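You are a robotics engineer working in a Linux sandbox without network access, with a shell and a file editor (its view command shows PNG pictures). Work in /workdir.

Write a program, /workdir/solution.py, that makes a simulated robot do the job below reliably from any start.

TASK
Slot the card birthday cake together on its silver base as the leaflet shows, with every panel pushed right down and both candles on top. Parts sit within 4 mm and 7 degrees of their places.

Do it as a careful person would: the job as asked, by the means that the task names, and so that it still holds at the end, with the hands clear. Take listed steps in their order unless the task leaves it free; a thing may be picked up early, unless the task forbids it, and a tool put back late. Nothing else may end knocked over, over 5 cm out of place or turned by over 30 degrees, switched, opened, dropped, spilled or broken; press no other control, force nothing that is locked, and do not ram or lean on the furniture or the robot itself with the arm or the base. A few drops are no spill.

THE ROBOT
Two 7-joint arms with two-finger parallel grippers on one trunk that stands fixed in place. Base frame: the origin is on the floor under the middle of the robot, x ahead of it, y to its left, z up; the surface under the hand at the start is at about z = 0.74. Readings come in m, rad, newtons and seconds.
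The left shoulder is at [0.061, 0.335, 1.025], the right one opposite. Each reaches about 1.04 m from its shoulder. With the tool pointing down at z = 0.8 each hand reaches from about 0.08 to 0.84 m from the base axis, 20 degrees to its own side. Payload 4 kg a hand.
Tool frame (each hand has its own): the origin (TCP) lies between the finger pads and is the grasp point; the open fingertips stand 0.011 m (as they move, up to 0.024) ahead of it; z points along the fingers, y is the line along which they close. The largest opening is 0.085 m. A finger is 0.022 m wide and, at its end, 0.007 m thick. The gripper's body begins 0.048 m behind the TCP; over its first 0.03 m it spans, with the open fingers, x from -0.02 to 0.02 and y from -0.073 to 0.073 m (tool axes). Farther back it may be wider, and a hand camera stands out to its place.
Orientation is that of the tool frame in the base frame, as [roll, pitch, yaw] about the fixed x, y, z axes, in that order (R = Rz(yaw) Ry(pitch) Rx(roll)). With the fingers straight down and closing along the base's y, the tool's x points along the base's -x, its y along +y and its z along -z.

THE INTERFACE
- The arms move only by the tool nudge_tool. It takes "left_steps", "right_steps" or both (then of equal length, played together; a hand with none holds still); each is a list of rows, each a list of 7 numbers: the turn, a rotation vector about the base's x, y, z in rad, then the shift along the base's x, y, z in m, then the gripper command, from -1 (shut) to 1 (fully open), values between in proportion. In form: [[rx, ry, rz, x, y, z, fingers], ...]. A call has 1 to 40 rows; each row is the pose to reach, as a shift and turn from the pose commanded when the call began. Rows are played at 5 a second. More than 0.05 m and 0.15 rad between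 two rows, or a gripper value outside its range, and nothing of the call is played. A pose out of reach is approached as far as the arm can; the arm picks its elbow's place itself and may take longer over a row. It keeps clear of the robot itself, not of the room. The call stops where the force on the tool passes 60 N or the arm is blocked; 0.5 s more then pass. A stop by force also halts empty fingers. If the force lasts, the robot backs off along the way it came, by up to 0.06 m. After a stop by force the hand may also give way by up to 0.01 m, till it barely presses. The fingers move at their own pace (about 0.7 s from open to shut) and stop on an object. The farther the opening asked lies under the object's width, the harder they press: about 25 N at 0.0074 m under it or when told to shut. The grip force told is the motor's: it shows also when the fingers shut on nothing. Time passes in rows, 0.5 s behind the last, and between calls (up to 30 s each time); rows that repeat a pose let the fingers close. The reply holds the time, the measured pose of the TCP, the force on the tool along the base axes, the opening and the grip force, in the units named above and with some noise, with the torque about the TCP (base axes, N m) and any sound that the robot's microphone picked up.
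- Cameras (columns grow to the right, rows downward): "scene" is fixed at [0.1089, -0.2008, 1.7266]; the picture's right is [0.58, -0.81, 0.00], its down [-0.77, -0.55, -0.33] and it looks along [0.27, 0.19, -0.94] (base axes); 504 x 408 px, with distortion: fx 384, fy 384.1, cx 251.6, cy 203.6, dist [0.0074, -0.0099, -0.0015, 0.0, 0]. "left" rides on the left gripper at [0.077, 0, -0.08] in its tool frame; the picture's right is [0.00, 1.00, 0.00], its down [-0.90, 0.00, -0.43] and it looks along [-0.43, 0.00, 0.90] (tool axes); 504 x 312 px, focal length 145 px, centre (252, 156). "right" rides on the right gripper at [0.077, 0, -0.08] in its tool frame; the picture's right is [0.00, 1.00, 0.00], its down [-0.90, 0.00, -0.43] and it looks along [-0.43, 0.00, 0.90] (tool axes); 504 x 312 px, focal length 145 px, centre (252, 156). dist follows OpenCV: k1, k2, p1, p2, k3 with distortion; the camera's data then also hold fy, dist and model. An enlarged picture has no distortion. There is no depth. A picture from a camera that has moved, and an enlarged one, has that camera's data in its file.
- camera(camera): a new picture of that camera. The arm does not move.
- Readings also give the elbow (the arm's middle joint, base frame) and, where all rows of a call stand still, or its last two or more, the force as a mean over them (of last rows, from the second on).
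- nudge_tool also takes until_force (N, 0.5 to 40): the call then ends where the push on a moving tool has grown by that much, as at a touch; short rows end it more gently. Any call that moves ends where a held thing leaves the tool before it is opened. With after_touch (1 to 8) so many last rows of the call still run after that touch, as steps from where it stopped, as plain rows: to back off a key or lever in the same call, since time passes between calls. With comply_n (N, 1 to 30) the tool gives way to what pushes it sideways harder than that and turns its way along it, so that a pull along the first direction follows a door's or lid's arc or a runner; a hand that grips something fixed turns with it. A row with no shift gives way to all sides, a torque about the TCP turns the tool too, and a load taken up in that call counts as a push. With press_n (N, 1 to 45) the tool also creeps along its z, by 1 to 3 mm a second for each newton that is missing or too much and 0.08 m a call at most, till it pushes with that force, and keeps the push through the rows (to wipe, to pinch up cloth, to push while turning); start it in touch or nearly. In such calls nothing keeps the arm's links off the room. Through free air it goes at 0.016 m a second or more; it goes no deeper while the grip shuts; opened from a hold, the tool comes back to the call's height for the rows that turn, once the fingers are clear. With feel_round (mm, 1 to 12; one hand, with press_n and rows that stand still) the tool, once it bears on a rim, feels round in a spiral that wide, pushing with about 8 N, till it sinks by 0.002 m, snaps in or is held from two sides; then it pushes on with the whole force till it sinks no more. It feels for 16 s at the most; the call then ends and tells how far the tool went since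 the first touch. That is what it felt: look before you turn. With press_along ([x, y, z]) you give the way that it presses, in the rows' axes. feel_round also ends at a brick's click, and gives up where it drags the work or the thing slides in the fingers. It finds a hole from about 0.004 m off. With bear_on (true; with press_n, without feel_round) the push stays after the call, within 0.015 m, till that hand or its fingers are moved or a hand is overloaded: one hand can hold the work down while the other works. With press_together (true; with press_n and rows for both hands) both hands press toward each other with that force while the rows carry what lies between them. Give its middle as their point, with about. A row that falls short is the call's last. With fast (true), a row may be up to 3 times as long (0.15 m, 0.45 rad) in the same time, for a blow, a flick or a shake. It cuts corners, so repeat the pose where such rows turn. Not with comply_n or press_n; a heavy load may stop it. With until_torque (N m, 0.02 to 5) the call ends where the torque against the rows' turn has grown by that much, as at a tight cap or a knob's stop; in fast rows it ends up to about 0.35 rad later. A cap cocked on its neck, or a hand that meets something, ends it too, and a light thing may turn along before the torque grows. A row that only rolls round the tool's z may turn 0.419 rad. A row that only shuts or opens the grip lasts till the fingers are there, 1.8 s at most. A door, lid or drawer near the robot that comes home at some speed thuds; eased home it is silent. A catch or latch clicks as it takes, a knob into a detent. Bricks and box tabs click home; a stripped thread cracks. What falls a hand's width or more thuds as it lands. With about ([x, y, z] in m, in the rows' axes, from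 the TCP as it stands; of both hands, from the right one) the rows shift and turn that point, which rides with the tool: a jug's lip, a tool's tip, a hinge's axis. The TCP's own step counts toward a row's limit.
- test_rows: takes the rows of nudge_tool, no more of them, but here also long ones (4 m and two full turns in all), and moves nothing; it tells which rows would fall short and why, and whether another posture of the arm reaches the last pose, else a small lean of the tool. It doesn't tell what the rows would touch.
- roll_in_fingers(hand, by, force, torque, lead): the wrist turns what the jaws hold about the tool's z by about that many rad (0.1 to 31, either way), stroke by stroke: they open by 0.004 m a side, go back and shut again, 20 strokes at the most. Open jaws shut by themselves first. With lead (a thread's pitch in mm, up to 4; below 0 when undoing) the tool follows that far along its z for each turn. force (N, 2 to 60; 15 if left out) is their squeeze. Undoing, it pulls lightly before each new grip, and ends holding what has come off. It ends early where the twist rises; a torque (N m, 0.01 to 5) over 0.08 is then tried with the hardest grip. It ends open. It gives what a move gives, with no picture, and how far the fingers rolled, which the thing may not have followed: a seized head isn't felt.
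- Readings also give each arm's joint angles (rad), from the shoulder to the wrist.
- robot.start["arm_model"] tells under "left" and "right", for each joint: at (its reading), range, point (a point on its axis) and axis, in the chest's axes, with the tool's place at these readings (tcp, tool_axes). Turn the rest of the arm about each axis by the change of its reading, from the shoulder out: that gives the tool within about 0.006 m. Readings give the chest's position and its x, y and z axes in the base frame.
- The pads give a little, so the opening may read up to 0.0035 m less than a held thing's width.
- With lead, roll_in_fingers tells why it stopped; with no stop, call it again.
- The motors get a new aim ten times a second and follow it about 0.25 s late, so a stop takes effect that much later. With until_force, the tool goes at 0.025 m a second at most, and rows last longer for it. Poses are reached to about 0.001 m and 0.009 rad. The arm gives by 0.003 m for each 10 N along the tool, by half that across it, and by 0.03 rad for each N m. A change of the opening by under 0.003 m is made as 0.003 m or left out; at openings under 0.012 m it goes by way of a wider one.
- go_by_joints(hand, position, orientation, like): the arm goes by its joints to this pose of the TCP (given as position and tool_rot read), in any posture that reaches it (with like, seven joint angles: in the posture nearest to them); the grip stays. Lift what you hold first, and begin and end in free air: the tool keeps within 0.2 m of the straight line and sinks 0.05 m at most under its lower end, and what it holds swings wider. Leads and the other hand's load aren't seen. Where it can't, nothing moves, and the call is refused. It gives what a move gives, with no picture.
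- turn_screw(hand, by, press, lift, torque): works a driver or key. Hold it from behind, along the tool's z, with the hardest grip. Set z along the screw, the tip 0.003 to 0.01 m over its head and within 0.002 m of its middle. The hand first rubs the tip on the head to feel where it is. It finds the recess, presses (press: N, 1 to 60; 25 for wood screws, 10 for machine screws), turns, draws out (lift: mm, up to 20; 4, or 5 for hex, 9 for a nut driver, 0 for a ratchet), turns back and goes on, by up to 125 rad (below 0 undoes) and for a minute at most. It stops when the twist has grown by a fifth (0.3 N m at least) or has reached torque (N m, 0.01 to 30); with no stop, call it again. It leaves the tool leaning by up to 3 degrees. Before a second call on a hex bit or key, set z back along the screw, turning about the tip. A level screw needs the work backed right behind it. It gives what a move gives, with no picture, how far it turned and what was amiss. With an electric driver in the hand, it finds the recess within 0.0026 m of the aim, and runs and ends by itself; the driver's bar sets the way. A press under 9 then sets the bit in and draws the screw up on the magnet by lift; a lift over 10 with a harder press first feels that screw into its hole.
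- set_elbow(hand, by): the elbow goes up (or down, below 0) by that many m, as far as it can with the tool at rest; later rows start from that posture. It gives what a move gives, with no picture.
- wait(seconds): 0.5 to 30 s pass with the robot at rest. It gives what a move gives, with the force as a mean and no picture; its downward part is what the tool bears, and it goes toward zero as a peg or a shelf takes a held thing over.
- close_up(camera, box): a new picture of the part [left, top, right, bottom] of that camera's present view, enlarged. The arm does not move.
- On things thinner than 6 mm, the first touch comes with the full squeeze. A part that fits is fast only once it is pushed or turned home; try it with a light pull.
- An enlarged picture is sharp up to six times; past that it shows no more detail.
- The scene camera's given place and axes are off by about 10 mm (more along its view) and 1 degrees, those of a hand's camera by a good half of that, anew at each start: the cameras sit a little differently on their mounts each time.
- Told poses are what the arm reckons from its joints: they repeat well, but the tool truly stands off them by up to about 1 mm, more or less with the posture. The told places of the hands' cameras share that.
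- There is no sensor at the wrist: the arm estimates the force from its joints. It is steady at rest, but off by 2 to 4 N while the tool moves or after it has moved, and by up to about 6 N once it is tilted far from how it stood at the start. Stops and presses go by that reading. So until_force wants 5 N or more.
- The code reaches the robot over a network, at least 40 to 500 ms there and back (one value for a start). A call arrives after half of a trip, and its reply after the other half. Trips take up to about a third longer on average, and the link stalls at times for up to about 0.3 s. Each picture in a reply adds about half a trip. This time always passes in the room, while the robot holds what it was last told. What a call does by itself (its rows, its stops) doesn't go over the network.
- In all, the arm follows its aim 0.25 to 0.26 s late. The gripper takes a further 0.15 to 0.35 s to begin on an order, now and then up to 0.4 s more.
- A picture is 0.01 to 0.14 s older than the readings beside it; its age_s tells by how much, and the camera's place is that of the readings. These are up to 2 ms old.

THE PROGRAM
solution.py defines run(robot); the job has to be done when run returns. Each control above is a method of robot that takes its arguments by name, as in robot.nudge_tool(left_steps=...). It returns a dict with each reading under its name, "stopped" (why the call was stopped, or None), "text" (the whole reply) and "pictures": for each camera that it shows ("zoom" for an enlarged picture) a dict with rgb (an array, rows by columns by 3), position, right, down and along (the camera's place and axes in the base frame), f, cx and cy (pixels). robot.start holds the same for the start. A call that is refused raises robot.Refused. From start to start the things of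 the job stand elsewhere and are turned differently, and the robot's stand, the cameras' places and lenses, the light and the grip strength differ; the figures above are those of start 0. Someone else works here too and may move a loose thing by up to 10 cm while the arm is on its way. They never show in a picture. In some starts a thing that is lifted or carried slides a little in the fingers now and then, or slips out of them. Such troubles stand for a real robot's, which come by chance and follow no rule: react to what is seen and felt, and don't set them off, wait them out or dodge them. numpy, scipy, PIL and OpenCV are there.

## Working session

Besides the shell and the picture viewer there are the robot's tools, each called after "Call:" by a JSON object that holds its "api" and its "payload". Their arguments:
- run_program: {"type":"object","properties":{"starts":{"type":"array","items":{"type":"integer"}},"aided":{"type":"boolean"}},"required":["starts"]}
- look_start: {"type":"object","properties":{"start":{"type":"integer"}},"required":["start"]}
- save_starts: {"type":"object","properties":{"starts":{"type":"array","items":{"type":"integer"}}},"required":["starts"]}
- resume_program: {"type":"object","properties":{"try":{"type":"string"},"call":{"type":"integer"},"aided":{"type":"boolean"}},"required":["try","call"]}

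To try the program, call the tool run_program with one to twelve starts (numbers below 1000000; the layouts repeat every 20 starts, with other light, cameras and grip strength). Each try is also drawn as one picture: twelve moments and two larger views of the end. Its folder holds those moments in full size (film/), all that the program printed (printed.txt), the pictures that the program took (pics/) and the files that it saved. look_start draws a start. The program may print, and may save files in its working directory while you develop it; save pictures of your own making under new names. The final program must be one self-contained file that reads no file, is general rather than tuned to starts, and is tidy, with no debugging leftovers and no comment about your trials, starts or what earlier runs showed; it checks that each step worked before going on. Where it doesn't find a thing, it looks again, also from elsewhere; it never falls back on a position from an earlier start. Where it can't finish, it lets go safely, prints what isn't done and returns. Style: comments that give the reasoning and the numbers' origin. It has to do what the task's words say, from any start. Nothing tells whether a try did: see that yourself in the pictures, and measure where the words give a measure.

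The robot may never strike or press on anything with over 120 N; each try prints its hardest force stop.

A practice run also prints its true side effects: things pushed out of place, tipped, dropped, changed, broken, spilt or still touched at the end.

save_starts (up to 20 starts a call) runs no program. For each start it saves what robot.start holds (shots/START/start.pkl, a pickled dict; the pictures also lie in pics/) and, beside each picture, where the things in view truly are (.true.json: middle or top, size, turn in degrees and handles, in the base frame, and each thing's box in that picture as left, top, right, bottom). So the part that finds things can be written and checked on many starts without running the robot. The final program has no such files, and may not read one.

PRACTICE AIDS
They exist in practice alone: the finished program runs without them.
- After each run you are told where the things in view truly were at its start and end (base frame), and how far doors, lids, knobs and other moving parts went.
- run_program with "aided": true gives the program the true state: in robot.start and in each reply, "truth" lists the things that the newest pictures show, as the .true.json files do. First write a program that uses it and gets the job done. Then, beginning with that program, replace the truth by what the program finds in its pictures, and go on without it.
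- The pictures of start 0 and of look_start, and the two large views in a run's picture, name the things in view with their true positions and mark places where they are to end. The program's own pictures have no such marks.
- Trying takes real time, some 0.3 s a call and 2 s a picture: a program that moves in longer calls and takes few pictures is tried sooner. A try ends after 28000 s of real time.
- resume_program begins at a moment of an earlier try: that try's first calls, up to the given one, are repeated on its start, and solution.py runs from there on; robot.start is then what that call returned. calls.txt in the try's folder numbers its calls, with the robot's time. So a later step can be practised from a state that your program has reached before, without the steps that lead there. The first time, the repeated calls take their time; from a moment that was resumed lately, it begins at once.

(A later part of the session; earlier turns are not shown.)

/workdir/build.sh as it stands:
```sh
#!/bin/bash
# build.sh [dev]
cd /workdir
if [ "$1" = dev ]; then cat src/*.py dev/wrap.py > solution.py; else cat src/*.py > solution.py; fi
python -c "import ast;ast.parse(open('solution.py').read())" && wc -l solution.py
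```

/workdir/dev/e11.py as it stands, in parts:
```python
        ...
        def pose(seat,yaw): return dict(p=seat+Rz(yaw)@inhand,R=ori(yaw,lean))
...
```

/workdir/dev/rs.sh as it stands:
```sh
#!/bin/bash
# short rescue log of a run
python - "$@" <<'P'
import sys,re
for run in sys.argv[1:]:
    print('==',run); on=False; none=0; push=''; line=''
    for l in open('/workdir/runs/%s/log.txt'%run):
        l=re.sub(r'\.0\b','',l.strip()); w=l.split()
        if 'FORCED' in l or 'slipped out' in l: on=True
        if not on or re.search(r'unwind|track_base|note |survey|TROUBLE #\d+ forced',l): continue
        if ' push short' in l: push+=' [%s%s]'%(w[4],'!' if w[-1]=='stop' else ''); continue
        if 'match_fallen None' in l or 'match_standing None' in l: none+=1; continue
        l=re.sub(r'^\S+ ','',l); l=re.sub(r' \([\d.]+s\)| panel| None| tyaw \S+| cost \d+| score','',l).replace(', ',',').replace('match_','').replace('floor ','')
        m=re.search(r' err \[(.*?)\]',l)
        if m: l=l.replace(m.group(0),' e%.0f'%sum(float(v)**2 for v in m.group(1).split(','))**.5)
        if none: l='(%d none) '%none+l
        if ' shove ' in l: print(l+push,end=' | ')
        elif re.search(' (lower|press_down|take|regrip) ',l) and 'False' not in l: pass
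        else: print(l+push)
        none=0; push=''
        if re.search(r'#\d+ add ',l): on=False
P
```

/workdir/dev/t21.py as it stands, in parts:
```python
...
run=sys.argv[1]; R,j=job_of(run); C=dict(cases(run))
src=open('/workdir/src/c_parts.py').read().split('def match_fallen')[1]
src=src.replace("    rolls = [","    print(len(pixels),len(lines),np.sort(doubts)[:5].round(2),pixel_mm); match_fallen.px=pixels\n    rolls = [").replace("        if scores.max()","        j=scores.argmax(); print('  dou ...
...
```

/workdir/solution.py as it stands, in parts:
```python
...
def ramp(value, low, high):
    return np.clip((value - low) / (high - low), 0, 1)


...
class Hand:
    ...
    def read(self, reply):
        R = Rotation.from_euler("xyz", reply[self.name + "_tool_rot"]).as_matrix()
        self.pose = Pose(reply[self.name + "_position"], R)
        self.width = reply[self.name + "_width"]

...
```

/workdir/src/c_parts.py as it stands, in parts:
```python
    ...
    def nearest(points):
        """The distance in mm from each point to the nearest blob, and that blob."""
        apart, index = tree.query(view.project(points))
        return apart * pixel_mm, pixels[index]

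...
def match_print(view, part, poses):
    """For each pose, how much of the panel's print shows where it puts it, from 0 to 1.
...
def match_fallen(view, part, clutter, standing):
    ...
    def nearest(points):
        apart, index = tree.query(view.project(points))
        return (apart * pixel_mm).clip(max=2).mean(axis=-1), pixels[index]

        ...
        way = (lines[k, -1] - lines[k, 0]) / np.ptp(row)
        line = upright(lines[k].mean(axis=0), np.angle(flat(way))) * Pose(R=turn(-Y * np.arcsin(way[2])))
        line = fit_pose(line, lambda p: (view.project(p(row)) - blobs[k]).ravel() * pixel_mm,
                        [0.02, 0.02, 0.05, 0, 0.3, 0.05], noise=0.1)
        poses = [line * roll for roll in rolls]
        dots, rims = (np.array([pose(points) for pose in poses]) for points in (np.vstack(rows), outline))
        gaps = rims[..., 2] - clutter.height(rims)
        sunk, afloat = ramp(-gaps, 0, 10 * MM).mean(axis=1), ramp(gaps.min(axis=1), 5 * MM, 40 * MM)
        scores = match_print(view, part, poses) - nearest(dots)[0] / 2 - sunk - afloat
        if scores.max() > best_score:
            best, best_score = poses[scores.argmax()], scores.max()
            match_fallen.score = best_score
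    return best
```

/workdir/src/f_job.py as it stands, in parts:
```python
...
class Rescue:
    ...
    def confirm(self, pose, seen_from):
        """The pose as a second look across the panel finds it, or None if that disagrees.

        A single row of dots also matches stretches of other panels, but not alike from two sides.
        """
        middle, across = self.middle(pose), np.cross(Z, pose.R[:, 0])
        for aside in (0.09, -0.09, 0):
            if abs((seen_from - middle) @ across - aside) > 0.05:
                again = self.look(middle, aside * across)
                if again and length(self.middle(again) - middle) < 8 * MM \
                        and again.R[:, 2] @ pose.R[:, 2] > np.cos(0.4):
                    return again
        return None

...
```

```bash
cd /workdir && ./build.sh && grep -n "match_fallen at" runs/051_start47/log.txt runs/051_start40/log.txt | tail -14; timeout 400 python dev/t21.py 051_start47 267 315 464
```

```text
1719 solution.py
runs/051_start40/log.txt:437: 938.0 #526 match_fallen at [429.0, -195.0, 754.0] up -158 tilt 88 score 0.81 err [-1.2, 1.0, 2.9] tyaw -68.0 ttilt 90 
runs/051_start40/log.txt:447: 960.6 #537 match_fallen at [396.0, -196.0, 753.0] up 180 tilt 90 score 0.81 err [-1.1, 1.2, 2.4] tyaw -90.0 ttilt 90 
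runs/051_start40/log.txt:457: 983.6 #548 match_fallen at [359.0, -190.0, 753.0] up 163 tilt 90 score 0.81 err [-1.4, 0.7, 2.3] tyaw -107.0 ttilt 90 
runs/051_start40/log.txt:466:1005.0 #558 match_fallen at [373.0, -196.0, 754.0] up 151 tilt 88 score 0.82 err [-1.2, 1.3, 2.8] tyaw -120.0 ttilt 90 
runs/051_start40/log.txt:477:1029.6 #570 match_fallen at [347.0, -182.0, 753.0] up 117 tilt 90 score 0.82 err [-1.3, 1.2, 2.5] tyaw -153.0 ttilt 90 
runs/051_start40/log.txt:486:1053.2 #580 match_fallen at [350.0, -191.0, 753.0] up 101 tilt 90 score 0.83 err [-0.9, 1.4, 2.5] tyaw -169.0 ttilt 90 
runs/051_start40/log.txt:552:1206.5 #660 match_fallen at [486.0, -105.0, 777.0] up 60 tilt 132 score 0.79 err [-1.6, 0.6, -1.7] tyaw -31.0 ttilt 5 
runs/051_start40/log.txt:564:1226.1 #672 match_fallen at [486.0, -106.0, 778.0] up 59 tilt 122 score 0.68 err [-1.5, 0.4, -0.7] tyaw -31.0 ttilt 5 
runs/051_start40/log.txt:566:1229.2 #674 match_fallen at [486.0, -106.0, 778.0] up 59 tilt 144 score 0.82 err [-1.5, 0.3, -1.3] tyaw -31.0 ttilt 5 
runs/051_start40/log.txt:586:1258.4 #695 match_fallen at [488.0, -107.0, 779.0] up -124 tilt 138 score 0.48 err [-1.5, 2.3, -0.4] tyaw -32.0 ttilt 0 
runs/051_start40/log.txt:592:1264.3 #701 match_fallen at [488.0, -108.0, 777.0] up 59 tilt 144 score 0.80 err [-2.0, 1.4, -1.8] tyaw -32.0 ttilt 0 
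runs/051_start40/log.txt:594:1266.7 #703 match_fallen at [489.0, -107.0, 778.0] up -123 tilt 144 score 0.49 err [-1.4, 2.3, -0.8] tyaw -32.0 ttilt 0 
runs/051_start40/log.txt:811:1674.5 #967 match_fallen at [488.0, -108.0, 778.0] up 59 tilt 142 score 0.73 err [-2.0, 1.2, -1.4] tyaw -32.0 ttilt 0 
runs/051_start40/log.txt:813:1676.9 #969 match_fallen at [489.0, -107.0, 778.0] up -122 tilt 144 score 0.44 err [-1.3, 2.1, -1.4] tyaw -32.0 ttilt 0 
267 [([0.55, -0.061, 0.779], 9)]
194 66987 [0.03 0.33 0.33 0.33 0.34] 0.8768396136434785
  doubt 0.03 print 0.86 dots 0.03 sunk 0.03 afloat 0.0 [ 0.549 -0.062  0.778] tilt 146.0
  doubt 0.33 print 0.16 dots 0.34 sunk 0.1 afloat 0.0 [ 0.589 -0.25   0.8  ] tilt 86.0
  doubt 0.33 print 0.19 dots 0.28 sunk 0.43 afloat 0.0 [ 0.593 -0.263  0.767] tilt 107.0
  doubt 0.33 print 0.19 dots 0.12 sunk 0.63 afloat 0.0 [ 0.597 -0.276  0.742] tilt 103.0
  doubt 0.34 print 0.14 dots 0.35 sunk 0.14 afloat 0.0 [ 0.54  -0.246  0.797] tilt 99.0
  doubt 0.35 print 0.17 dots 0.35 sunk 0.0 afloat 1.0 [ 0.58  -0.223  0.862] tilt 45.0
  doubt 0.35 print 0.17 dots 0.34 sunk 0.0 afloat 0.0 [ 0.587 -0.244  0.813] tilt 100.0
  doubt 0.39 print 0.17 dots 0.38 sunk 0.34 afloat 0.0 [ 0.592 -0.262  0.772] tilt 69.0
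  doubt 0.43 print 0.17 dots 0.47 sunk 0.0 afloat 0.97 [ 0.583 -0.231  0.846] tilt 135.0
  doubt 0.44 print 0.19 dots 0.46 sunk 0.0 afloat 1.0 [ 0.579 -0.215  0.876] tilt 48.0
  doubt 0.45 print 0.17 dots 0.46 sunk 0.0 afloat 0.62 [ 0.584 -0.234  0.833] tilt 135.0
  doubt 0.45 print 0.11 dots 0.46 sunk 0.36 afloat 0.0 [ 0.538 -0.266  0.769] tilt 97.0
315 [([0.55, -0.061, 0.779], 9)]
192 83191 [0.07 0.44 0.54 0.62 0.71] 0.9484917941801732
  doubt 0.07 print 0.9 dots 0.05 sunk 0.02 afloat 0.0 [ 0.55  -0.062  0.778] tilt 138.0
  doubt 0.62 print 0.21 dots 0.6 sunk 0.01 afloat 0.0 [ 0.54  -0.003  0.823] tilt 74.0
  doubt 0.71 print 0.2 dots 0.74 sunk 0.4 afloat 0.0 [0.59  0.041 0.772] tilt 105.0
  doubt 0.71 print 0.2 dots 0.7 sunk 0.03 afloat 0.0 [0.541 0.011 0.813] tilt 103.0
  doubt 0.75 print 0.23 dots 0.83 sunk 0.05 afloat 0.0 [0.571 0.029 0.809] tilt 164.0
  doubt 0.76 print 0.21 dots 0.76 sunk 0.03 afloat 0.0 [ 0.569 -0.017  0.828] tilt 39.0
  doubt 0.76 print 0.21 dots 0.82 sunk 0.01 afloat 0.0 [ 0.541 -0.008  0.845] tilt 23.0
  doubt 0.76 print 0.41 dots 0.77 sunk 0.37 afloat 0.0 [0.556 0.096 0.762] tilt 87.0
  doubt 0.76 print 0.18 dots 0.81 sunk 0.04 afloat 0.0 [0.573 0.008 0.812] tilt 87.0
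  doubt 0.77 print 0.23 dots 0.79 sunk 0.02 afloat 0.0 [ 0.552 -0.015  0.844] tilt 68.0
  doubt 0.77 print 0.24 dots 0.8 sunk 0.0 afloat 0.0 [ 0.571 -0.022  0.843] tilt 44.0
  doubt 0.77 print 0.43 dots 0.79 sunk 0.02 afloat 0.0 [0.565 0.038 0.838] tilt 144.0
464 [([0.55, -0.061, 0.779], 9)]
131 28624 [0.07 0.16 0.17 0.21 0.26] 0.8771890761065574
  doubt 0.07 print 0.84 dots 0.05 sunk 0.0 afloat 0.0 [ 0.55  -0.062  0.778] tilt 8.0
  doubt 0.16 print 0.15 dots 0.11 sunk 0.0 afloat 0.0 [ 0.59  -0.25   0.815] tilt 103.0
  doubt 0.17 print 0.15 dots 0.17 sunk 0.01 afloat 0.0 [ 0.543 -0.268  0.802] tilt 135.0
  doubt 0.26 print 0.16 dots 0.25 sunk 0.01 afloat 0.0 [ 0.591 -0.252  0.801] tilt 47.0
  doubt 0.31 print 0.08 dots 0.26 sunk 0.41 afloat 0.0 [ 0.595 -0.279  0.756] tilt 76.0
  doubt 0.33 print 0.16 dots 0.33 sunk 0.22 afloat 0.0 [ 0.592 -0.26   0.791] tilt 83.0
  doubt 0.4 print 0.09 dots 0.4 sunk 0.41 afloat 0.0 [ 0.595 -0.261  0.758] tilt 94.0
  doubt 0.42 print 0.07 dots 0.43 sunk 0.3 afloat 0.0 [ 0.594 -0.257  0.77 ] tilt 95.0
  doubt 0.48 print 0.15 dots 0.49 sunk 0.0 afloat 0.0 [ 0.591 -0.261  0.798] tilt 138.0
  doubt 0.49 print 0.16 dots 0.48 sunk 0.0 afloat 0.0 [ 0.591 -0.256  0.805] tilt 42.0
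  doubt 0.51 print 0.16 dots 0.51 sunk 0.21 afloat 0.0 [ 0.593 -0.263  0.778] tilt 38.0
  doubt 0.52 print 0.15 dots 0.53 sunk 0.34 afloat 0.0 [ 0.54  -0.281  0.765] tilt 50.0
```

View /workdir/view/a.png

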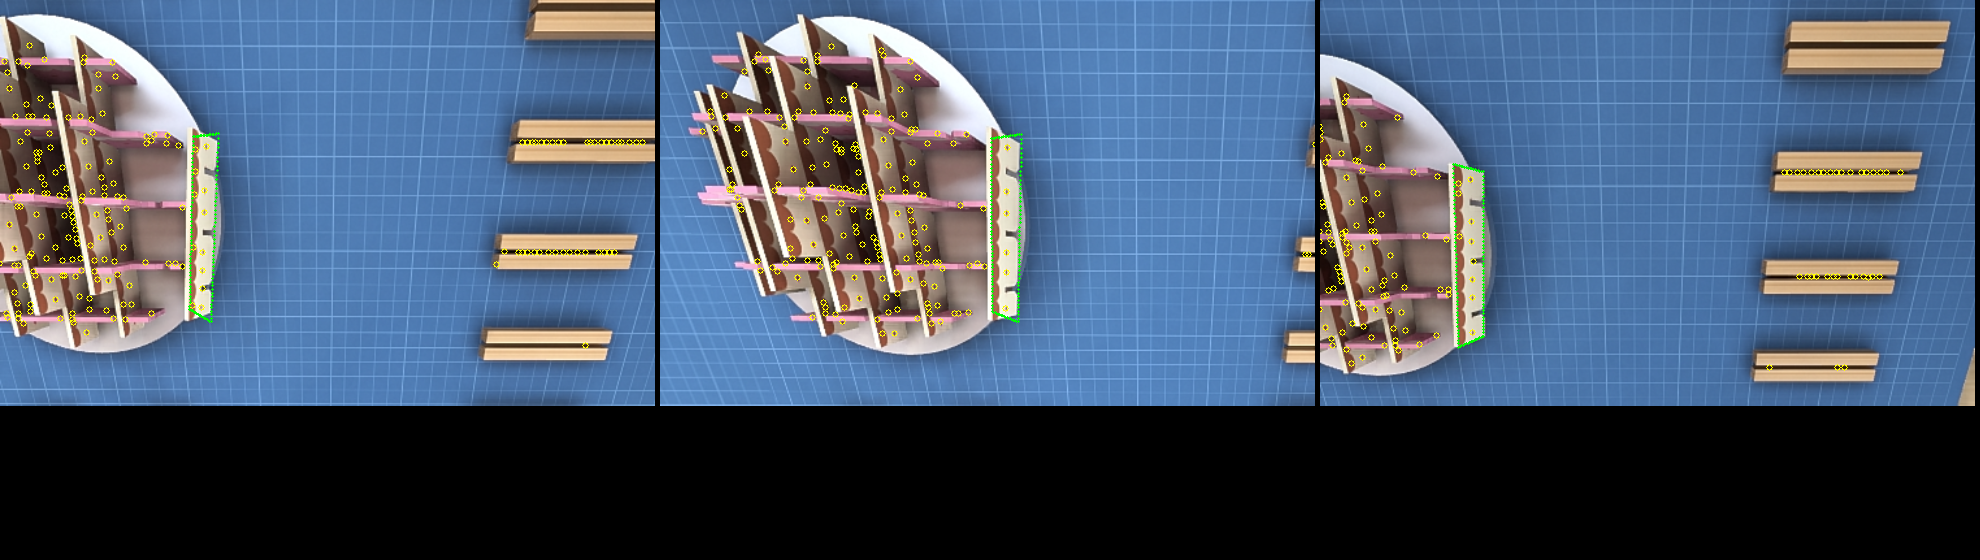

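```bash
cd /workdir && cp -r src old/src_v6 && python - <<'E'
import re
p='src/c_parts.py'; s=open(p).read()
s=s.replace("""        scores = match_print(view, part, poses) - nearest(dots)[0] / 2 - sunk - afloat
""","""        # Two rolls, mirrored about the line of sight, look alike: the one on its head is less likely.
        on_head = 0.15 * ramp(np.array([-pose.R[2, 2] for pose in poses]), 0.3, 0.5)
        scores = match_print(view, part, poses) - nearest(dots)[0] / 2 - sunk - afloat - on_head
""")
open(p,'w').write(s)
p='src/f_job.py'; s=open(p).read()
s=s.replace("for aside in (0.09, -0.09, 0):","for aside in (0.09, -0.09, 0, 0.17, -0.17):")
open(p,'w').write(s)
E
./build.sh; cat dev/drop.py dev/x4.py; tail -12 runs/051_start47/solution.py; timeout 500 python dev/fallset.py 051_start47 051_start40
```

```text
1721 solution.py

# ======== dev: forced drops ========
_DROP={'n':0,'rng':None}
_play=Hand.play
def _dplay(self,poses,**o):
    if _DROP['n'] and self.held and not o and len(poses)>6:
        _DROP['n']-=1
        k=int(_DROP['rng'].integers(1,len(poses)-2)) if _DROP.get('k') is None else _DROP['k']
        chunk=poses[:k+3]
        rows=[[*turn_between(self.aim.R,p.R),*(p.p-self.aim.p),-1 if i<k else 2*.010/WIDE-1] for i,p in enumerate(chunk)]
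        rep=self.robot.nudge_tool(**{self.name+'_steps':np.array(rows).tolist()}); self.read(rep); self.aim=self.pose if rep['stopped'] else chunk[-1]
        _log('FORCED DROP #%d row %d of %d at'%(len(_REC)-1,k,len(poses)),_r(self.pose.p,0))
        self.held=None; self.set_fingers(SHUT)
        raise Slipped('forced')
    return _play(self,poses,**o)
Hand.play=_dplay
def _seed(robot):
    _DROP['rng']=np.random.default_rng(int(np.asarray(robot.start['pictures']['scene']['rgb']).sum())%100000)
# forced drops in a whole job: each listed part is dropped once on its first carry
_take=Job.take
def _dtake(job,part,pose):
    _take(job,part,pose)
    k=job.parts.index(part)
    if k in _DROP['which']: _DROP['which'].remove(k); _DROP['n']=1
Job.take=_dtake
_run2=run
def run(robot):
    _seed(robot); rng=_DROP['rng']
    _DROP['which']=[int(rng.integers(0,3)),int(rng.integers(3,5)),int(rng.integers(5,10))]
    _log('drops',_DROP['which'])
    _run2(robot)
_take=Job.take
def _dtake(job,part,pose):
    _take(job,part,pose)
    k=job.parts.index(part)
    if k in _DROP['which']: _DROP['which'].remove(k); _DROP['n']=1
Job.take=_dtake
_run2=run
def run(robot):
    _seed(robot); rng=_DROP['rng']
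    _DROP["which"]=sorted((5+rng.choice(5,2,replace=False)).tolist())
    _log('drops',_DROP['which'])
    _run2(robot)
051_start47 {'ok': 7, 'MISS': 16, 'none': 80} max 0.4s
    MISS [(261, 'low crea'), (269, 'low crea'), (271, 'low crea'), (274, 'low crea'), (279, 'low crea'), (281, 'low crea'), (317, 'low crea'), (319, 'low crea'), (419, 'low crea'), (421, 'low crea'), (426, 'low crea'), (432, 'low crea'), (466, 'low crea'), (468, 'low crea')]
051_start40 {'ok': 32, 'none': 175} max 0.4s
ok scores [0.4  0.45 0.78 0.8  0.81 0.83 0.83]
FALSE scores [0. 0. 0. 0. 0. 0. 0.]
```

```bash
cd /workdir && sed -e 's/_DROP\[.which.\]=\[.*/_DROP["which"]=sorted((5+rng.choice(5,2,replace=False)).tolist())/' dev/x4.py > dev/x10.py && cat src/*.py dev/wrap.py dev/drop.py dev/x10.py > solution.py && tail -4 solution.py
```

```text
    _seed(robot); rng=_DROP['rng']
    _DROP["which"]=sorted((5+rng.choice(5,2,replace=False)).tolist())
    _log('drops',_DROP['which'])
    _run2(robot)
```

Call:
{"api": "run_program", "payload": {"starts": [40,47,53,55,58,59], "aided": true}}

```text
start 40: the program ran to its end; ended at 795 s after 434 calls; force stops 0; side effects: none; picture: runs/052_start40/film.png
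truly, at the start (base frame, m): low pink card panel middle [0.378, 0.255, 0.771], turned -90.0 degrees; medium pink card panel middle [0.547, 0.255, 0.785], turned -90.0 degrees; tall pink card panel middle [0.603, 0.255, 0.798], turned -90.0 degrees; medium pink card panel middle [0.491, 0.255, 0.785], turned -90.0 degrees; low pink card panel middle [0.434, 0.255, 0.771], turned -90.0 degrees; low cream card panel middle [0.434, -0.325, 0.767], turned -90.0 degrees; medium cream card panel middle [0.49, -0.325, 0.781], turned -90.0 degrees; tall cream card panel middle [0.602, -0.325, 0.794], turned -90.0 degrees; medium cream card panel middle [0.546, -0.325, 0.781], turned -90.0 degrees; low cream card panel middle [0.378, -0.325, 0.767], turned -90.0 degrees; card candle middle [0.375, 0.005, 0.777], turned -90.0 degrees; card candle middle [0.375, -0.075, 0.777], turned -90.0 degrees; slotted silver base middle [0.515, -0.035, 0.756], turned -90.0 degrees; blue project board middle [0.49, -0.035, 0.751], turned -90.0 degrees; birthday cake leaflet middle [0.793, -0.01, 0.873], turned -95.0 degrees
truly, at the end (base frame, m): low pink card panel middle [0.457, -0.034, 0.774], turned -90.0 degrees; medium pink card panel middle [0.545, -0.034, 0.788], turned -90.0 degrees; tall pink card panel middle [0.515, -0.034, 0.801], turned -90.0 degrees; medium pink card panel middle [0.485, -0.034, 0.788], turned -90.0 degrees; low pink card panel middle [0.573, -0.034, 0.774], turned -90.0 degrees; low cream card panel middle [0.516, 0.024, 0.779], turned 180.0 degrees; medium cream card panel middle [0.515, -0.064, 0.793], turned 180.0 degrees; tall cream card panel middle [0.515, -0.034, 0.806], turned 0.0 degrees; medium cream card panel middle [0.515, -0.004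, 0.793], turned 0.0 degrees; low cream card panel middle [0.515, -0.092, 0.779], turned 0.0 degrees; card candle middle [0.515, -0.049, 0.862], turned 180.0 degrees; card candle middle [0.515, -0.019, 0.862], turned 180.0 degrees; slotted silver base middle [0.515, -0.035, 0.756], turned -90.0 degrees; blue project board middle [0.49, -0.035, 0.751], turned -90.0 degrees; birthday cake leaflet middle [0.793, -0.01, 0.873], turned -95.0 degrees
The cake is built.

start 47: the program ran to its end; ended at 902 s after 477 calls; force stops 0; side effects: none; picture: runs/052_start47/film.png
truly, at the start (base frame, m): low pink card panel middle [0.428, 0.305, 0.771], turned -90.0 degrees; medium pink card panel middle [0.597, 0.305, 0.785], turned -90.0 degrees; tall pink card panel middle [0.653, 0.305, 0.798], turned -90.0 degrees; medium pink card panel middle [0.541, 0.305, 0.785], turned -90.0 degrees; low pink card panel middle [0.484, 0.305, 0.771], turned -90.0 degrees; low cream card panel middle [0.484, -0.275, 0.767], turned -90.0 degrees; medium cream card panel middle [0.54, -0.275, 0.781], turned -90.0 degrees; tall cream card panel middle [0.652, -0.275, 0.794], turned -90.0 degrees; medium cream card panel middle [0.596, -0.275, 0.781], turned -90.0 degrees; low cream card panel middle [0.428, -0.275, 0.767], turned -90.0 degrees; card candle middle [0.425, 0.055, 0.777], turned -90.0 degrees; card candle middle [0.425, -0.025, 0.777], turned -90.0 degrees; slotted silver base middle [0.565, 0.015, 0.756], turned -90.0 degrees; blue project board middle [0.54, 0.015, 0.751], turned -90.0 degrees; birthday cake leaflet middle [0.851, -0.047, 0.873], turned -95.0 degrees
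truly, at the end (base frame, m): low pink card panel middle [0.506, 0.016, 0.774], turned -90.0 degrees; medium pink card panel middle [0.594, 0.016, 0.788], turned -90.0 degrees; tall pink card panel middle [0.564, 0.016, 0.802], turned -90.0 degrees; medium pink card panel middle [0.534, 0.016, 0.788], turned -90.0 degrees; low pink card panel middle [0.622, 0.016, 0.774], turned -90.0 degrees; low cream card panel middle [0.564, 0.074, 0.779], turned 0.0 degrees; medium cream card panel middle [0.564, -0.014, 0.793], turned 0.0 degrees; tall cream card panel middle [0.564, 0.016, 0.806], turned 0.0 degrees; medium cream card panel middle [0.564, 0.046, 0.793], turned 0.0 degrees; low cream card panel middle [0.564, -0.042, 0.779], turned 0.0 degrees; card candle middle [0.563, 0.031, 0.862], turned -180.0 degrees; card candle middle [0.563, 0.001, 0.862], turned -180.0 degrees; slotted silver base middle [0.564, 0.016, 0.756], turned -90.0 degrees; blue project board middle [0.54, 0.015, 0.751], turned -90.0 degrees; birthday cake leaflet middle [0.851, -0.047, 0.873], turned -95.0 degrees
The cake is built.

start 53: the program ran to its end; ended at 915 s after 466 calls; force stops 0; side effects: none; picture: runs/052_start53/film.png
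truly, at the start (base frame, m): low pink card panel middle [0.378, 0.355, 0.771], turned -90.0 degrees; medium pink card panel middle [0.547, 0.355, 0.785], turned -90.0 degrees; tall pink card panel middle [0.603, 0.355, 0.798], turned -90.0 degrees; medium pink card panel middle [0.491, 0.355, 0.785], turned -90.0 degrees; low pink card panel middle [0.434, 0.355, 0.771], turned -90.0 degrees; low cream card panel middle [0.434, -0.225, 0.767], turned -90.0 degrees; medium cream card panel middle [0.49, -0.225, 0.781], turned -90.0 degrees; tall cream card panel middle [0.602, -0.225, 0.794], turned -90.0 degrees; medium cream card panel middle [0.546, -0.225, 0.781], turned -90.0 degrees; low cream card panel middle [0.378, -0.225, 0.767], turned -90.0 degrees; card candle middle [0.375, 0.105, 0.777], turned -90.0 degrees; card candle middle [0.375, 0.025, 0.777], turned -90.0 degrees; slotted silver base middle [0.515, 0.065, 0.756], turned -90.0 degrees; blue project board middle [0.49, 0.065, 0.751], turned -90.0 degrees; birthday cake leaflet middle [0.806, 0.064, 0.873], turned -90.0 degrees
truly, at the end (base frame, m): low pink card panel middle [0.457, 0.065, 0.774], turned -90.0 degrees; medium pink card panel middle [0.545, 0.066, 0.788], turned -90.0 degrees; tall pink card panel middle [0.515, 0.065, 0.801], turned -90.0 degrees; medium pink card panel middle [0.485, 0.066, 0.788], turned -90.0 degrees; low pink card panel middle [0.573, 0.065, 0.774], turned -90.0 degrees; low cream card panel middle [0.514, 0.123, 0.779], turned -180.0 degrees; medium cream card panel middle [0.515, 0.035, 0.793], turned 0.0 degrees; tall cream card panel middle [0.515, 0.065, 0.806], turned 0.0 degrees; medium cream card panel middle [0.515, 0.095, 0.793], turned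 0.0 degrees; low cream card panel middle [0.515, 0.007, 0.779], turned 0.0 degrees; card candle middle [0.515, 0.08, 0.862], turned 180.0 degrees; card candle middle [0.515, 0.05, 0.862], turned 179.0 degrees; slotted silver base middle [0.515, 0.065, 0.756], turned -90.0 degrees; blue project board middle [0.49, 0.065, 0.751], turned -90.0 degrees
The cake is built.

start 55: the program ran to its end; ended at 1529 s after 742 calls; force stops 0; side effects: none; picture: runs/052_start55/film.png
truly, at the start (base frame, m): low pink card panel middle [0.378, 0.355, 0.771], turned -90.0 degrees; medium pink card panel middle [0.547, 0.355, 0.785], turned -90.0 degrees; tall pink card panel middle [0.603, 0.355, 0.798], turned -90.0 degrees; medium pink card panel middle [0.491, 0.355, 0.785], turned -90.0 degrees; low pink card panel middle [0.434, 0.355, 0.771], turned -90.0 degrees; low cream card panel middle [0.434, -0.225, 0.767], turned -90.0 degrees; medium cream card panel middle [0.49, -0.225, 0.781], turned -90.0 degrees; tall cream card panel middle [0.602, -0.225, 0.794], turned -90.0 degrees; medium cream card panel middle [0.546, -0.225, 0.781], turned -90.0 degrees; low cream card panel middle [0.378, -0.225, 0.767], turned -90.0 degrees; card candle middle [0.375, 0.105, 0.777], turned -90.0 degrees; card candle middle [0.375, 0.025, 0.777], turned -90.0 degrees; slotted silver base middle [0.515, 0.065, 0.756], turned -90.0 degrees; blue project board middle [0.49, 0.065, 0.751], turned -90.0 degrees; birthday cake leaflet middle [0.805, 0.116, 0.873], turned -101.0 degrees
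truly, at the end (base frame, m): low pink card panel middle [0.459, 0.082, 0.774], turned -91.0 degrees; medium pink card panel middle [0.547, 0.081, 0.788], turned -90.0 degrees; tall pink card panel middle [0.517, 0.081, 0.801], turned -90.0 degrees; medium pink card panel middle [0.487, 0.082, 0.788], turned -90.0 degrees; low pink card panel middle [0.575, 0.081, 0.774], turned -91.0 degrees; low cream card panel middle [0.518, 0.139, 0.779], turned 0.0 degrees; medium cream card panel middle [0.517, 0.051, 0.793], turned 0.0 degrees; tall cream card panel middle [0.517, 0.081, 0.806], turned 0.0 degrees; medium cream card panel middle [0.518, 0.111, 0.793], turned 0.0 degrees; low cream card panel middle [0.517, 0.023, 0.779], turned 0.0 degrees; card candle middle [0.517, 0.066, 0.862], turned 180.0 degrees; card candle middle [0.517, 0.096, 0.862], turned -180.0 degrees; blue project board middle [0.49, 0.065, 0.751], turned -90.0 degrees; slotted silver base middle [0.517, 0.081, 0.756], turned -91.0 degrees; birthday cake leaflet middle [0.805, 0.116, 0.873], turned -101.0 degrees
The cake is built.

start 58: the program ran to its end; ended at 670 s after 354 calls; force stops 0; side effects: none; picture: runs/052_start58/film.png
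truly, at the start (base frame, m): low pink card panel middle [0.428, 0.355, 0.771], turned -90.0 degrees; medium pink card panel middle [0.597, 0.355, 0.785], turned -90.0 degrees; tall pink card panel middle [0.653, 0.355, 0.798], turned -90.0 degrees; medium pink card panel middle [0.541, 0.355, 0.785], turned -90.0 degrees; low pink card panel middle [0.484, 0.355, 0.771], turned -90.0 degrees; low cream card panel middle [0.484, -0.225, 0.767], turned -90.0 degrees; medium cream card panel middle [0.54, -0.225, 0.781], turned -90.0 degrees; tall cream card panel middle [0.652, -0.225, 0.794], turned -90.0 degrees; medium cream card panel middle [0.596, -0.225, 0.781], turned -90.0 degrees; low cream card panel middle [0.428, -0.225, 0.767], turned -90.0 degrees; card candle middle [0.425, 0.105, 0.777], turned -90.0 degrees; card candle middle [0.425, 0.025, 0.777], turned -90.0 degrees; slotted silver base middle [0.565, 0.065, 0.756], turned -90.0 degrees; blue project board middle [0.54, 0.065, 0.751], turned -90.0 degrees
truly, at the end (base frame, m): low pink card panel middle [0.509, 0.065, 0.774], turned -90.0 degrees; medium pink card panel middle [0.597, 0.065, 0.788], turned -91.0 degrees; tall pink card panel middle [0.567, 0.065, 0.801], turned -91.0 degrees; medium pink card panel middle [0.537, 0.066, 0.788], turned -91.0 degrees; low pink card panel middle [0.625, 0.065, 0.774], turned -90.0 degrees; low cream card panel middle [0.567, 0.123, 0.779], turned 0.0 degrees; medium cream card panel middle [0.567, 0.035, 0.793], turned 0.0 degrees; tall cream card panel middle [0.567, 0.065, 0.806], turned 0.0 degrees; medium cream card panel middle [0.568, 0.095, 0.793], turned 0.0 degrees; low cream card panel middle [0.545, -0.081, 0.767], turned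 179.0 degrees; card candle middle [0.425, 0.105, 0.777], turned -90.0 degrees; card candle middle [0.425, 0.025, 0.777], turned -90.0 degrees; slotted silver base middle [0.567, 0.065, 0.756], turned -90.0 degrees; blue project board middle [0.54, 0.065, 0.751], turned -90.0 degrees
The cake is not finished: the right hand did not get there: out of reach.
Not put in: low cream panel, candle, candle

start 59: the program ran to its end; ended at 883 s after 464 calls; force stops 0; side effects: none; picture: runs/052_start59/film.png
truly, at the start (base frame, m): low pink card panel middle [0.328, 0.305, 0.771], turned -90.0 degrees; medium pink card panel middle [0.497, 0.305, 0.785], turned -90.0 degrees; tall pink card panel middle [0.553, 0.305, 0.798], turned -90.0 degrees; medium pink card panel middle [0.441, 0.305, 0.785], turned -90.0 degrees; low pink card panel middle [0.384, 0.305, 0.771], turned -90.0 degrees; low cream card panel middle [0.384, -0.275, 0.767], turned -90.0 degrees; medium cream card panel middle [0.44, -0.275, 0.781], turned -90.0 degrees; tall cream card panel middle [0.552, -0.275, 0.794], turned -90.0 degrees; medium cream card panel middle [0.496, -0.275, 0.781], turned -90.0 degrees; low cream card panel middle [0.328, -0.275, 0.767], turned -90.0 degrees; card candle middle [0.325, 0.055, 0.777], turned -90.0 degrees; card candle middle [0.325, -0.025, 0.777], turned -90.0 degrees; slotted silver base middle [0.465, 0.015, 0.756], turned -90.0 degrees; blue project board middle [0.44, 0.015, 0.751], turned -90.0 degrees; birthday cake leaflet middle [0.768, -0.01, 0.873], turned -92.0 degrees
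truly, at the end (base frame, m): low pink card panel middle [0.407, 0.015, 0.774], turned -90.0 degrees; medium pink card panel middle [0.495, 0.015, 0.788], turned -90.0 degrees; tall pink card panel middle [0.466, 0.015, 0.802], turned -90.0 degrees; medium pink card panel middle [0.435, 0.015, 0.788], turned -90.0 degrees; low pink card panel middle [0.523, 0.015, 0.774], turned -90.0 degrees; low cream card panel middle [0.465, 0.073, 0.779], turned 0.0 degrees; medium cream card panel middle [0.465, -0.015, 0.793], turned 0.0 degrees; tall cream card panel middle [0.465, 0.015, 0.806], turned -180.0 degrees; medium cream card panel middle [0.465, 0.045, 0.793], turned 0.0 degrees; low cream card panel middle [0.465, -0.043, 0.779], turned 0.0 degrees; card candle middle [0.466, 0.0, 0.862], turned -180.0 degrees; card candle middle [0.466, 0.03, 0.862], turned -180.0 degrees; slotted silver base middle [0.465, 0.015, 0.756], turned -90.0 degrees; blue project board middle [0.44, 0.015, 0.751], turned -90.0 degrees
The cake is built.
```

```bash
cd /workdir; tail -40 runs/052_start58/log.txt | cut -c1-220; dev/rs.sh 052_start55 | cut -c1-200 | tail -70
```

```text
 559.4 #303 unwind right off [-0.3, 0.1, 0.3] q [1.033, 0.265, 0.337, 1.738, -0.099, 1.154, -0.661] 
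 559.4 #304 match_fallen None 
 561.0 #305 unwind right off [0.2, -0.0, -0.3] q [0.92, 0.372, 0.347, 1.592, -0.138, 1.208, -0.541] 
 561.0 #306 match_fallen at [510.0, -84.0, 753.0] up 56 tilt 98 score 0.84 err [0.6, 0.3, 2.3] tyaw -33.0 ttilt 90 
 562.9 #307 unwind right off [-0.0, -0.1, 0.6] q [0.799, 0.197, 0.38, 1.827, -0.08, 1.131, -0.389] 
 562.9 #308 match_fallen at [509.0, -84.0, 753.0] up 56 tilt 94 score 0.84 err [0.4, 0.2, 1.7] tyaw -33.0 ttilt 90 
 566.5 #309 unwind right off [0.2, -0.3, 0.1] q [0.405, 0.518, 0.374, 1.134, -0.182, 1.522, -0.072] 
 574.9 #311 push short 2.6 lat [-0.13, -0.21] F [-1.5, -2.9, 5.9]  
 576.0 #312 push short 0.4 lat [-0.13, -0.21] F [-0.4, -2.2, 1.3]  
 577.8 #313 push short 0.5 lat [-0.27, 0.4] F [1.8, 0.3, 0.4]  
 579.6 #314 push short 0.6 lat [-0.52, 0.24] F [1.0, -0.7, -0.3]  
 581.4 #315 push short 2.1 lat [0.73, 0.35] F [2.3, 0.8, 3.0]  
 583.8 #317 track_base moved [-0.71, -0.39] yaw -0.17 err [0.1, -0.3, 0.9] tyaw -90.0 ttilt 0 
 583.8 #317 shove right [519.0, -45.0, 751.0] -> [459.0, -100.0] floor True goal [470.0, -126.0] cost 73 
 587.2 #318 unwind right off [0.0, 0.2, 0.1] q [0.824, 0.257, 0.353, 1.751, -0.096, 1.152, -0.442] 
 587.2 #319 match_fallen at [492.0, -115.0, 753.0] up 85 tilt 96 score 0.81 err [0.5, -0.1, 1.7] tyaw -5.0 ttilt 90 
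 589.2 #320 unwind right off [0.4, -0.0, -0.2] q [0.548, 0.204, 0.251, 1.813, -0.058, 1.131, -0.279] 
 589.2 #321 match_fallen at [491.0, -115.0, 753.0] up 85 tilt 94 score 0.82 err [0.5, 0.4, 2.2] tyaw -5.0 ttilt 90 
 592.7 #322 unwind right off [-0.1, -0.5, 0.2] q [0.401, 0.517, 0.374, 1.136, -0.183, 1.524, -0.068] 
 600.8 #324 push short 2.6 lat [-0.13, -0.92] F [-1.7, -1.4, 6.0]  
 601.8 #325 push short 0.5 lat [0.48, 0.24] F [0.3, -0.3, 1.0]  
 603.6 #326 push short 0.3 lat [0.79, 0.06] F [0.4, -2.1, 1.4]  
 605.4 #327 push short 0.2 lat [0.14, -0.43] F [1.3, -1.5, 1.3]  
 607.2 #328 push short 0.5 lat [0.02, 0.59] F [0.3, -0.5, -0.8]  
 609.1 #329 push short 0.2 lat [0.54, 0.11] F [1.8, -2.3, 0.8]  
 610.9 #330 push short 0.5 lat [0.62, -0.1] F [0.8, -1.1, -0.4]  
 613.5 #332 track_base moved [0.22, 0.4] yaw -0.17 err [0.3, 0.1, 0.9] tyaw -90.0 ttilt 0 
 613.5 #332 shove right [558.0, -124.0, 751.0] -> [460.0, -89.0] floor True goal [401.0, -99.0] cost 14 
 616.4 #333 unwind right off [-0.0, 0.6, 0.3] q [0.974, 0.162, 0.304, 1.866, -0.052, 1.121, -0.654] 
 616.4 #334 match_fallen at [402.0, -99.0, 753.0] up 91 tilt 96 score 0.82 err [0.3, 0.0, 2.0] tyaw 1.0 ttilt 90 
 618.3 #335 unwind right off [-0.1, -0.4, -0.3] q [0.833, 0.045, 0.37, 2.0, -0.019, 1.098, -0.459] 
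 618.3 #336 match_fallen at [403.0, -99.0, 753.0] up 91 tilt 94 score 0.83 err [0.8, 0.2, 2.4] tyaw 1.0 ttilt 90 
 622.3 #337 unwind right off [-0.2, -0.3, -0.4] q [0.405, 0.518, 0.374, 1.133, -0.18, 1.525, -0.072] 
 631.2 #339 push short 0.0 lat [-0.27, -0.09] F [-0.4, 0.8, -2.2]  
 644.5 #343 scoop True right width 2.4 
 648.2 TEXT #344 right hand out of reach, approached as far as the arm can: row 14 (row 14: joint 4 at its end (1 is at the shoulder); short by 0.021 m and 0.157 rad)
 648.2 TROUBLE #344 the right hand did not get there: out of reach
 657.3 #347 push short 8.2 lat [-2.02, -0.86] F [-0.2, -0.2, 1.7] stop 
 668.8 #353 unwind right off [-0.3, -0.0, 0.1] q [0.405, 0.515, 0.37, 1.138, -0.176, 1.518, -0.068] 
 670.3 #354 unwind left off [0.1, 0.1, 0.0] q [0.176, 0.49, 0.403, 1.183, -0.188, 1.503, 0.197] 
== 052_start55
FORCED DROP #173 row 10 of 16 at [507,40,941]
(6 none) #194 fallen at [551,-7,803] up -37 tilt 25 0.65 e2 ttilt 25
#201 pinch True right width 2.3 [-0]
STOP #202 stopped in row 7 (right hand): the held thing left the tool; the commanded pose is now the measured one
TEXT #202 heard: thud
TROUBLE #202 it slipped out of the fingers
(16 none) #249 fallen at [519,-18,776] up 79 tilt 20 0.69 e1 ttilt 20
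#255 pinch True right width 2.3 [0.2]
#258 held from guess [-1.7,0.6,-0.5] tilt -0.2 e1 ttilt 0
#264 retrieve medium cream True
#279 add medium cream
FORCED DROP #309 row 12 of 16 at [502,140,913]
#314 fallen at [426,97,778] up 106 tilt 100 0.69 e1 ttilt 90
#316 fallen at [425,97,778] up 111 tilt 94 0.78 e1 ttilt 90
#323 shove left [427,57,768] -> [419,69] False goal [423,101] [0.4] [0.2] [-0.4] | #325 fallen at [425,101,778] up 111 tilt 100 0.80 e1 ttilt 90
#327 fallen at [425,101,777] up 115 tilt 94 0.78 e1 ttilt 90
#334 shove left [433,63,768] -> [425,72] False goal [423,103] [0.1] [0.4] [0.2] | #336 fallen at [425,101,779] up 111 tilt 101 0.82 e2 ttilt 90
#338 fallen at [425,102,778] up 117 tilt 94 0.78 e1 ttilt 90
#345 shove left [420,56,762] -> [409,68] True goal [423,105] [0.1] [-0.4] [0] | #347 fallen at [425,101,778] up 112 tilt 100 0.82 e1 ttilt 90
#349 fallen at [425,102,776] up 117 tilt 94 0.77 e3 ttilt 90
#356 shove left [411,138,758] -> [414,127] False goal [425,100] [0.1] [0.3] [-0.4] | #358 fallen at [425,100,777] up 111 tilt 100 0.81 e1 ttilt 90
#360 fallen at [425,100,778] up 114 tilt 95 0.79 e1 ttilt 90
#367 shove left [473,135,799] -> [464,127] False goal [423,98] [-0.5] [-0.1] [-0.1] | #369 fallen at [426,98,777] up 108 tilt 101 0.80 e1 ttilt 90
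#371 fallen at [425,98,779] up 112 tilt 95 0.79 e1 ttilt 90
#378 shove left [442,147,778] -> [443,135] False goal [425,95] [-0.6] [-0.3] [0] | #380 fallen at [426,96,777] up 107 tilt 100 0.80 e1 ttilt 90
#382 fallen at [425,97,776] up 112 tilt 93 0.79 e2 ttilt 90
#389 shove left [433,142,765] -> [435,130] False goal [425,94] [0] [0.2] [0.3] | #391 fallen at [426,96,778] up 104 tilt 103 0.81 e1 ttilt 90
#393 fallen at [425,96,778] up 110 tilt 94 0.79 e1 ttilt 90
#400 shove left [427,138,778] -> [429,126] False goal [425,93] [0.2] [0.3] [-0.2] | #402 fallen at [426,94,779] up 103 tilt 101 0.80 e2 ttilt 90
#404 fallen at [426,94,778] up 108 tilt 94 0.78 e1 ttilt 90
#411 shove left [398,124,765] -> [399,112] False goal [426,92] [-0.1] [0.1] [0.5] | #413 fallen at [426,94,778] up 103 tilt 101 0.80 e1 ttilt 90
#415 fallen at [425,95,776] up 109 tilt 93 0.78 e1 ttilt 90
#422 shove left [423,53,762] -> [416,63] True goal [424,97] [-0.1] [0.1] [0.2] | #424 fallen at [425,99,778] up 104 tilt 100 0.80 e1 ttilt 90
#426 fallen at [425,99,779] up 107 tilt 95 0.77 e1 ttilt 90
#433 shove left [436,63,768] -> [429,73] False goal [424,102] [0.1] [0.5] [0] | #435 fallen at [425,104,778] up 107 tilt 101 0.81 e1 ttilt 90
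#437 fallen at [425,104,779] up 111 tilt 95 0.79 e1 ttilt 90
#444 shove left [434,67,768] -> [426,79] False goal [423,108] [-0.1] [0.1] [0.2] | #446 fallen at [425,108,779] up 108 tilt 103 0.82 e1 ttilt 90
#448 fallen at [425,108,780] up 114 tilt 95 0.80 e2 ttilt 90
#455 shove left [421,64,762] -> [411,86] True goal [424,119] [0.1] [-0.2] [-0.1] | #457 fallen at [425,119,779] up 93 tilt 96 0.84 e1 ttilt 90
#459 fallen at [425,119,780] up 95 tilt 93 0.82 e3 ttilt 90
#470 shove left [428,81,768] -> [446,190] False goal [442,218] [0.4] [0.7] [0.1] [0] [0.6] [0.4] [0.2] | #472 fallen at [428,145,760] up 108 tilt 88 0.82 e2 ttilt 103
#474 fallen at [428,145,759] up 107 tilt 106 0.82 e2 ttilt 103
#485 shove left [422,106,762] -> [392,208] True goal [413,228] [-0.1] [0.3] [0] [0] [-0.1] [0.4] [0.2] | #487 fallen at [428,146,760] up 107 tilt 90 0.83 e2 ttilt 102
#489 fallen at [428,146,759] up 106 tilt 106 0.82 e1 ttilt 102
#499 shove left [410,104,753] -> [388,183] False goal [420,199] [-0.1] [0] [0.1] [0.5] [0.1] [0.7] | #501 fallen at [427,169,752] up 96 tilt 82 0.81 e2 ttilt 90
#503 fallen at [427,169,752] up 96 tilt 94 0.83 e1 ttilt 90
#513 shove left [400,128,750] -> [411,211] True goal [445,218] [4!] [0.3] [0.4] [0.4] [0.5] [0.5] | #515 fallen at [447,216,752] up 43 tilt 96 0.80 e1 ttilt 90
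#517 fallen at [446,216,752] up 43 tilt 92 0.85 e1 ttilt 90
#527 shove left [501,212,750] -> [434,176] True goal [409,207] [4.1!] [0.3] [0.5] [0.3] [0.2] [0.2!] | #529 fallen at [406,204,752] up -1 tilt 96 0.84 e1 ttilt 90
#531 fallen at [407,204,753] up -1 tilt 86 0.85 e2 ttilt 90
#541 shove left [442,159,750] -> [367,180] True goal [376,222] [4.1!] [0.3] [0.7] [0.4] [0.2] [0.4] | #543 fallen at [369,222,752] up -48 tilt 96 0.82 e1 ttilt 90
#545 fallen at [369,222,752] up -48 tilt 86 0.84 e1 ttilt 90
#554 shove left [371,172,750] -> [317,207] True goal [343,235] [4.1!] [0.4] [0.3] [0.5] [0.5] | #556 fallen at [352,236,752] up -85 tilt 98 0.82 e1 ttilt 90
#558 fallen at [352,236,753] up -85 tilt 84 0.82 e2 ttilt 90
#566 shove left [392,276,750] -> [387,243] True goal [343,223] [3.9] [0.4] [0.5] [0.5] | #568 fallen at [349,225,752] up -107 tilt 96 0.81 e1 ttilt 90
#570 fallen at [348,225,752] up -107 tilt 86 0.83 e1 ttilt 90
#577 scoop True left width 2.9 [0.4]
#580 held from guess [-0.9,0.5,-0.6] tilt -7.7 e1 ttilt 9
#586 retrieve low cream True
STOP #587 stopped in row 5 (left hand): the held thing left the tool; the commanded pose is now the measured one
TROUBLE #587 it slipped out of the fingers
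(15 none) #621 fallen at [493,231,767] up -86 tilt 2 0.40 e1 ttilt 0
(3 none) #629 fallen at [493,234,767] up 109 tilt 2 0.77 e2 ttilt 0
#635 pinch True left width 2.3 [0]
#638 held from guess [0.8,0.7,0.2] tilt -0.8 e1 ttilt 1
#644 retrieve low cream True
#656 add low cream
```

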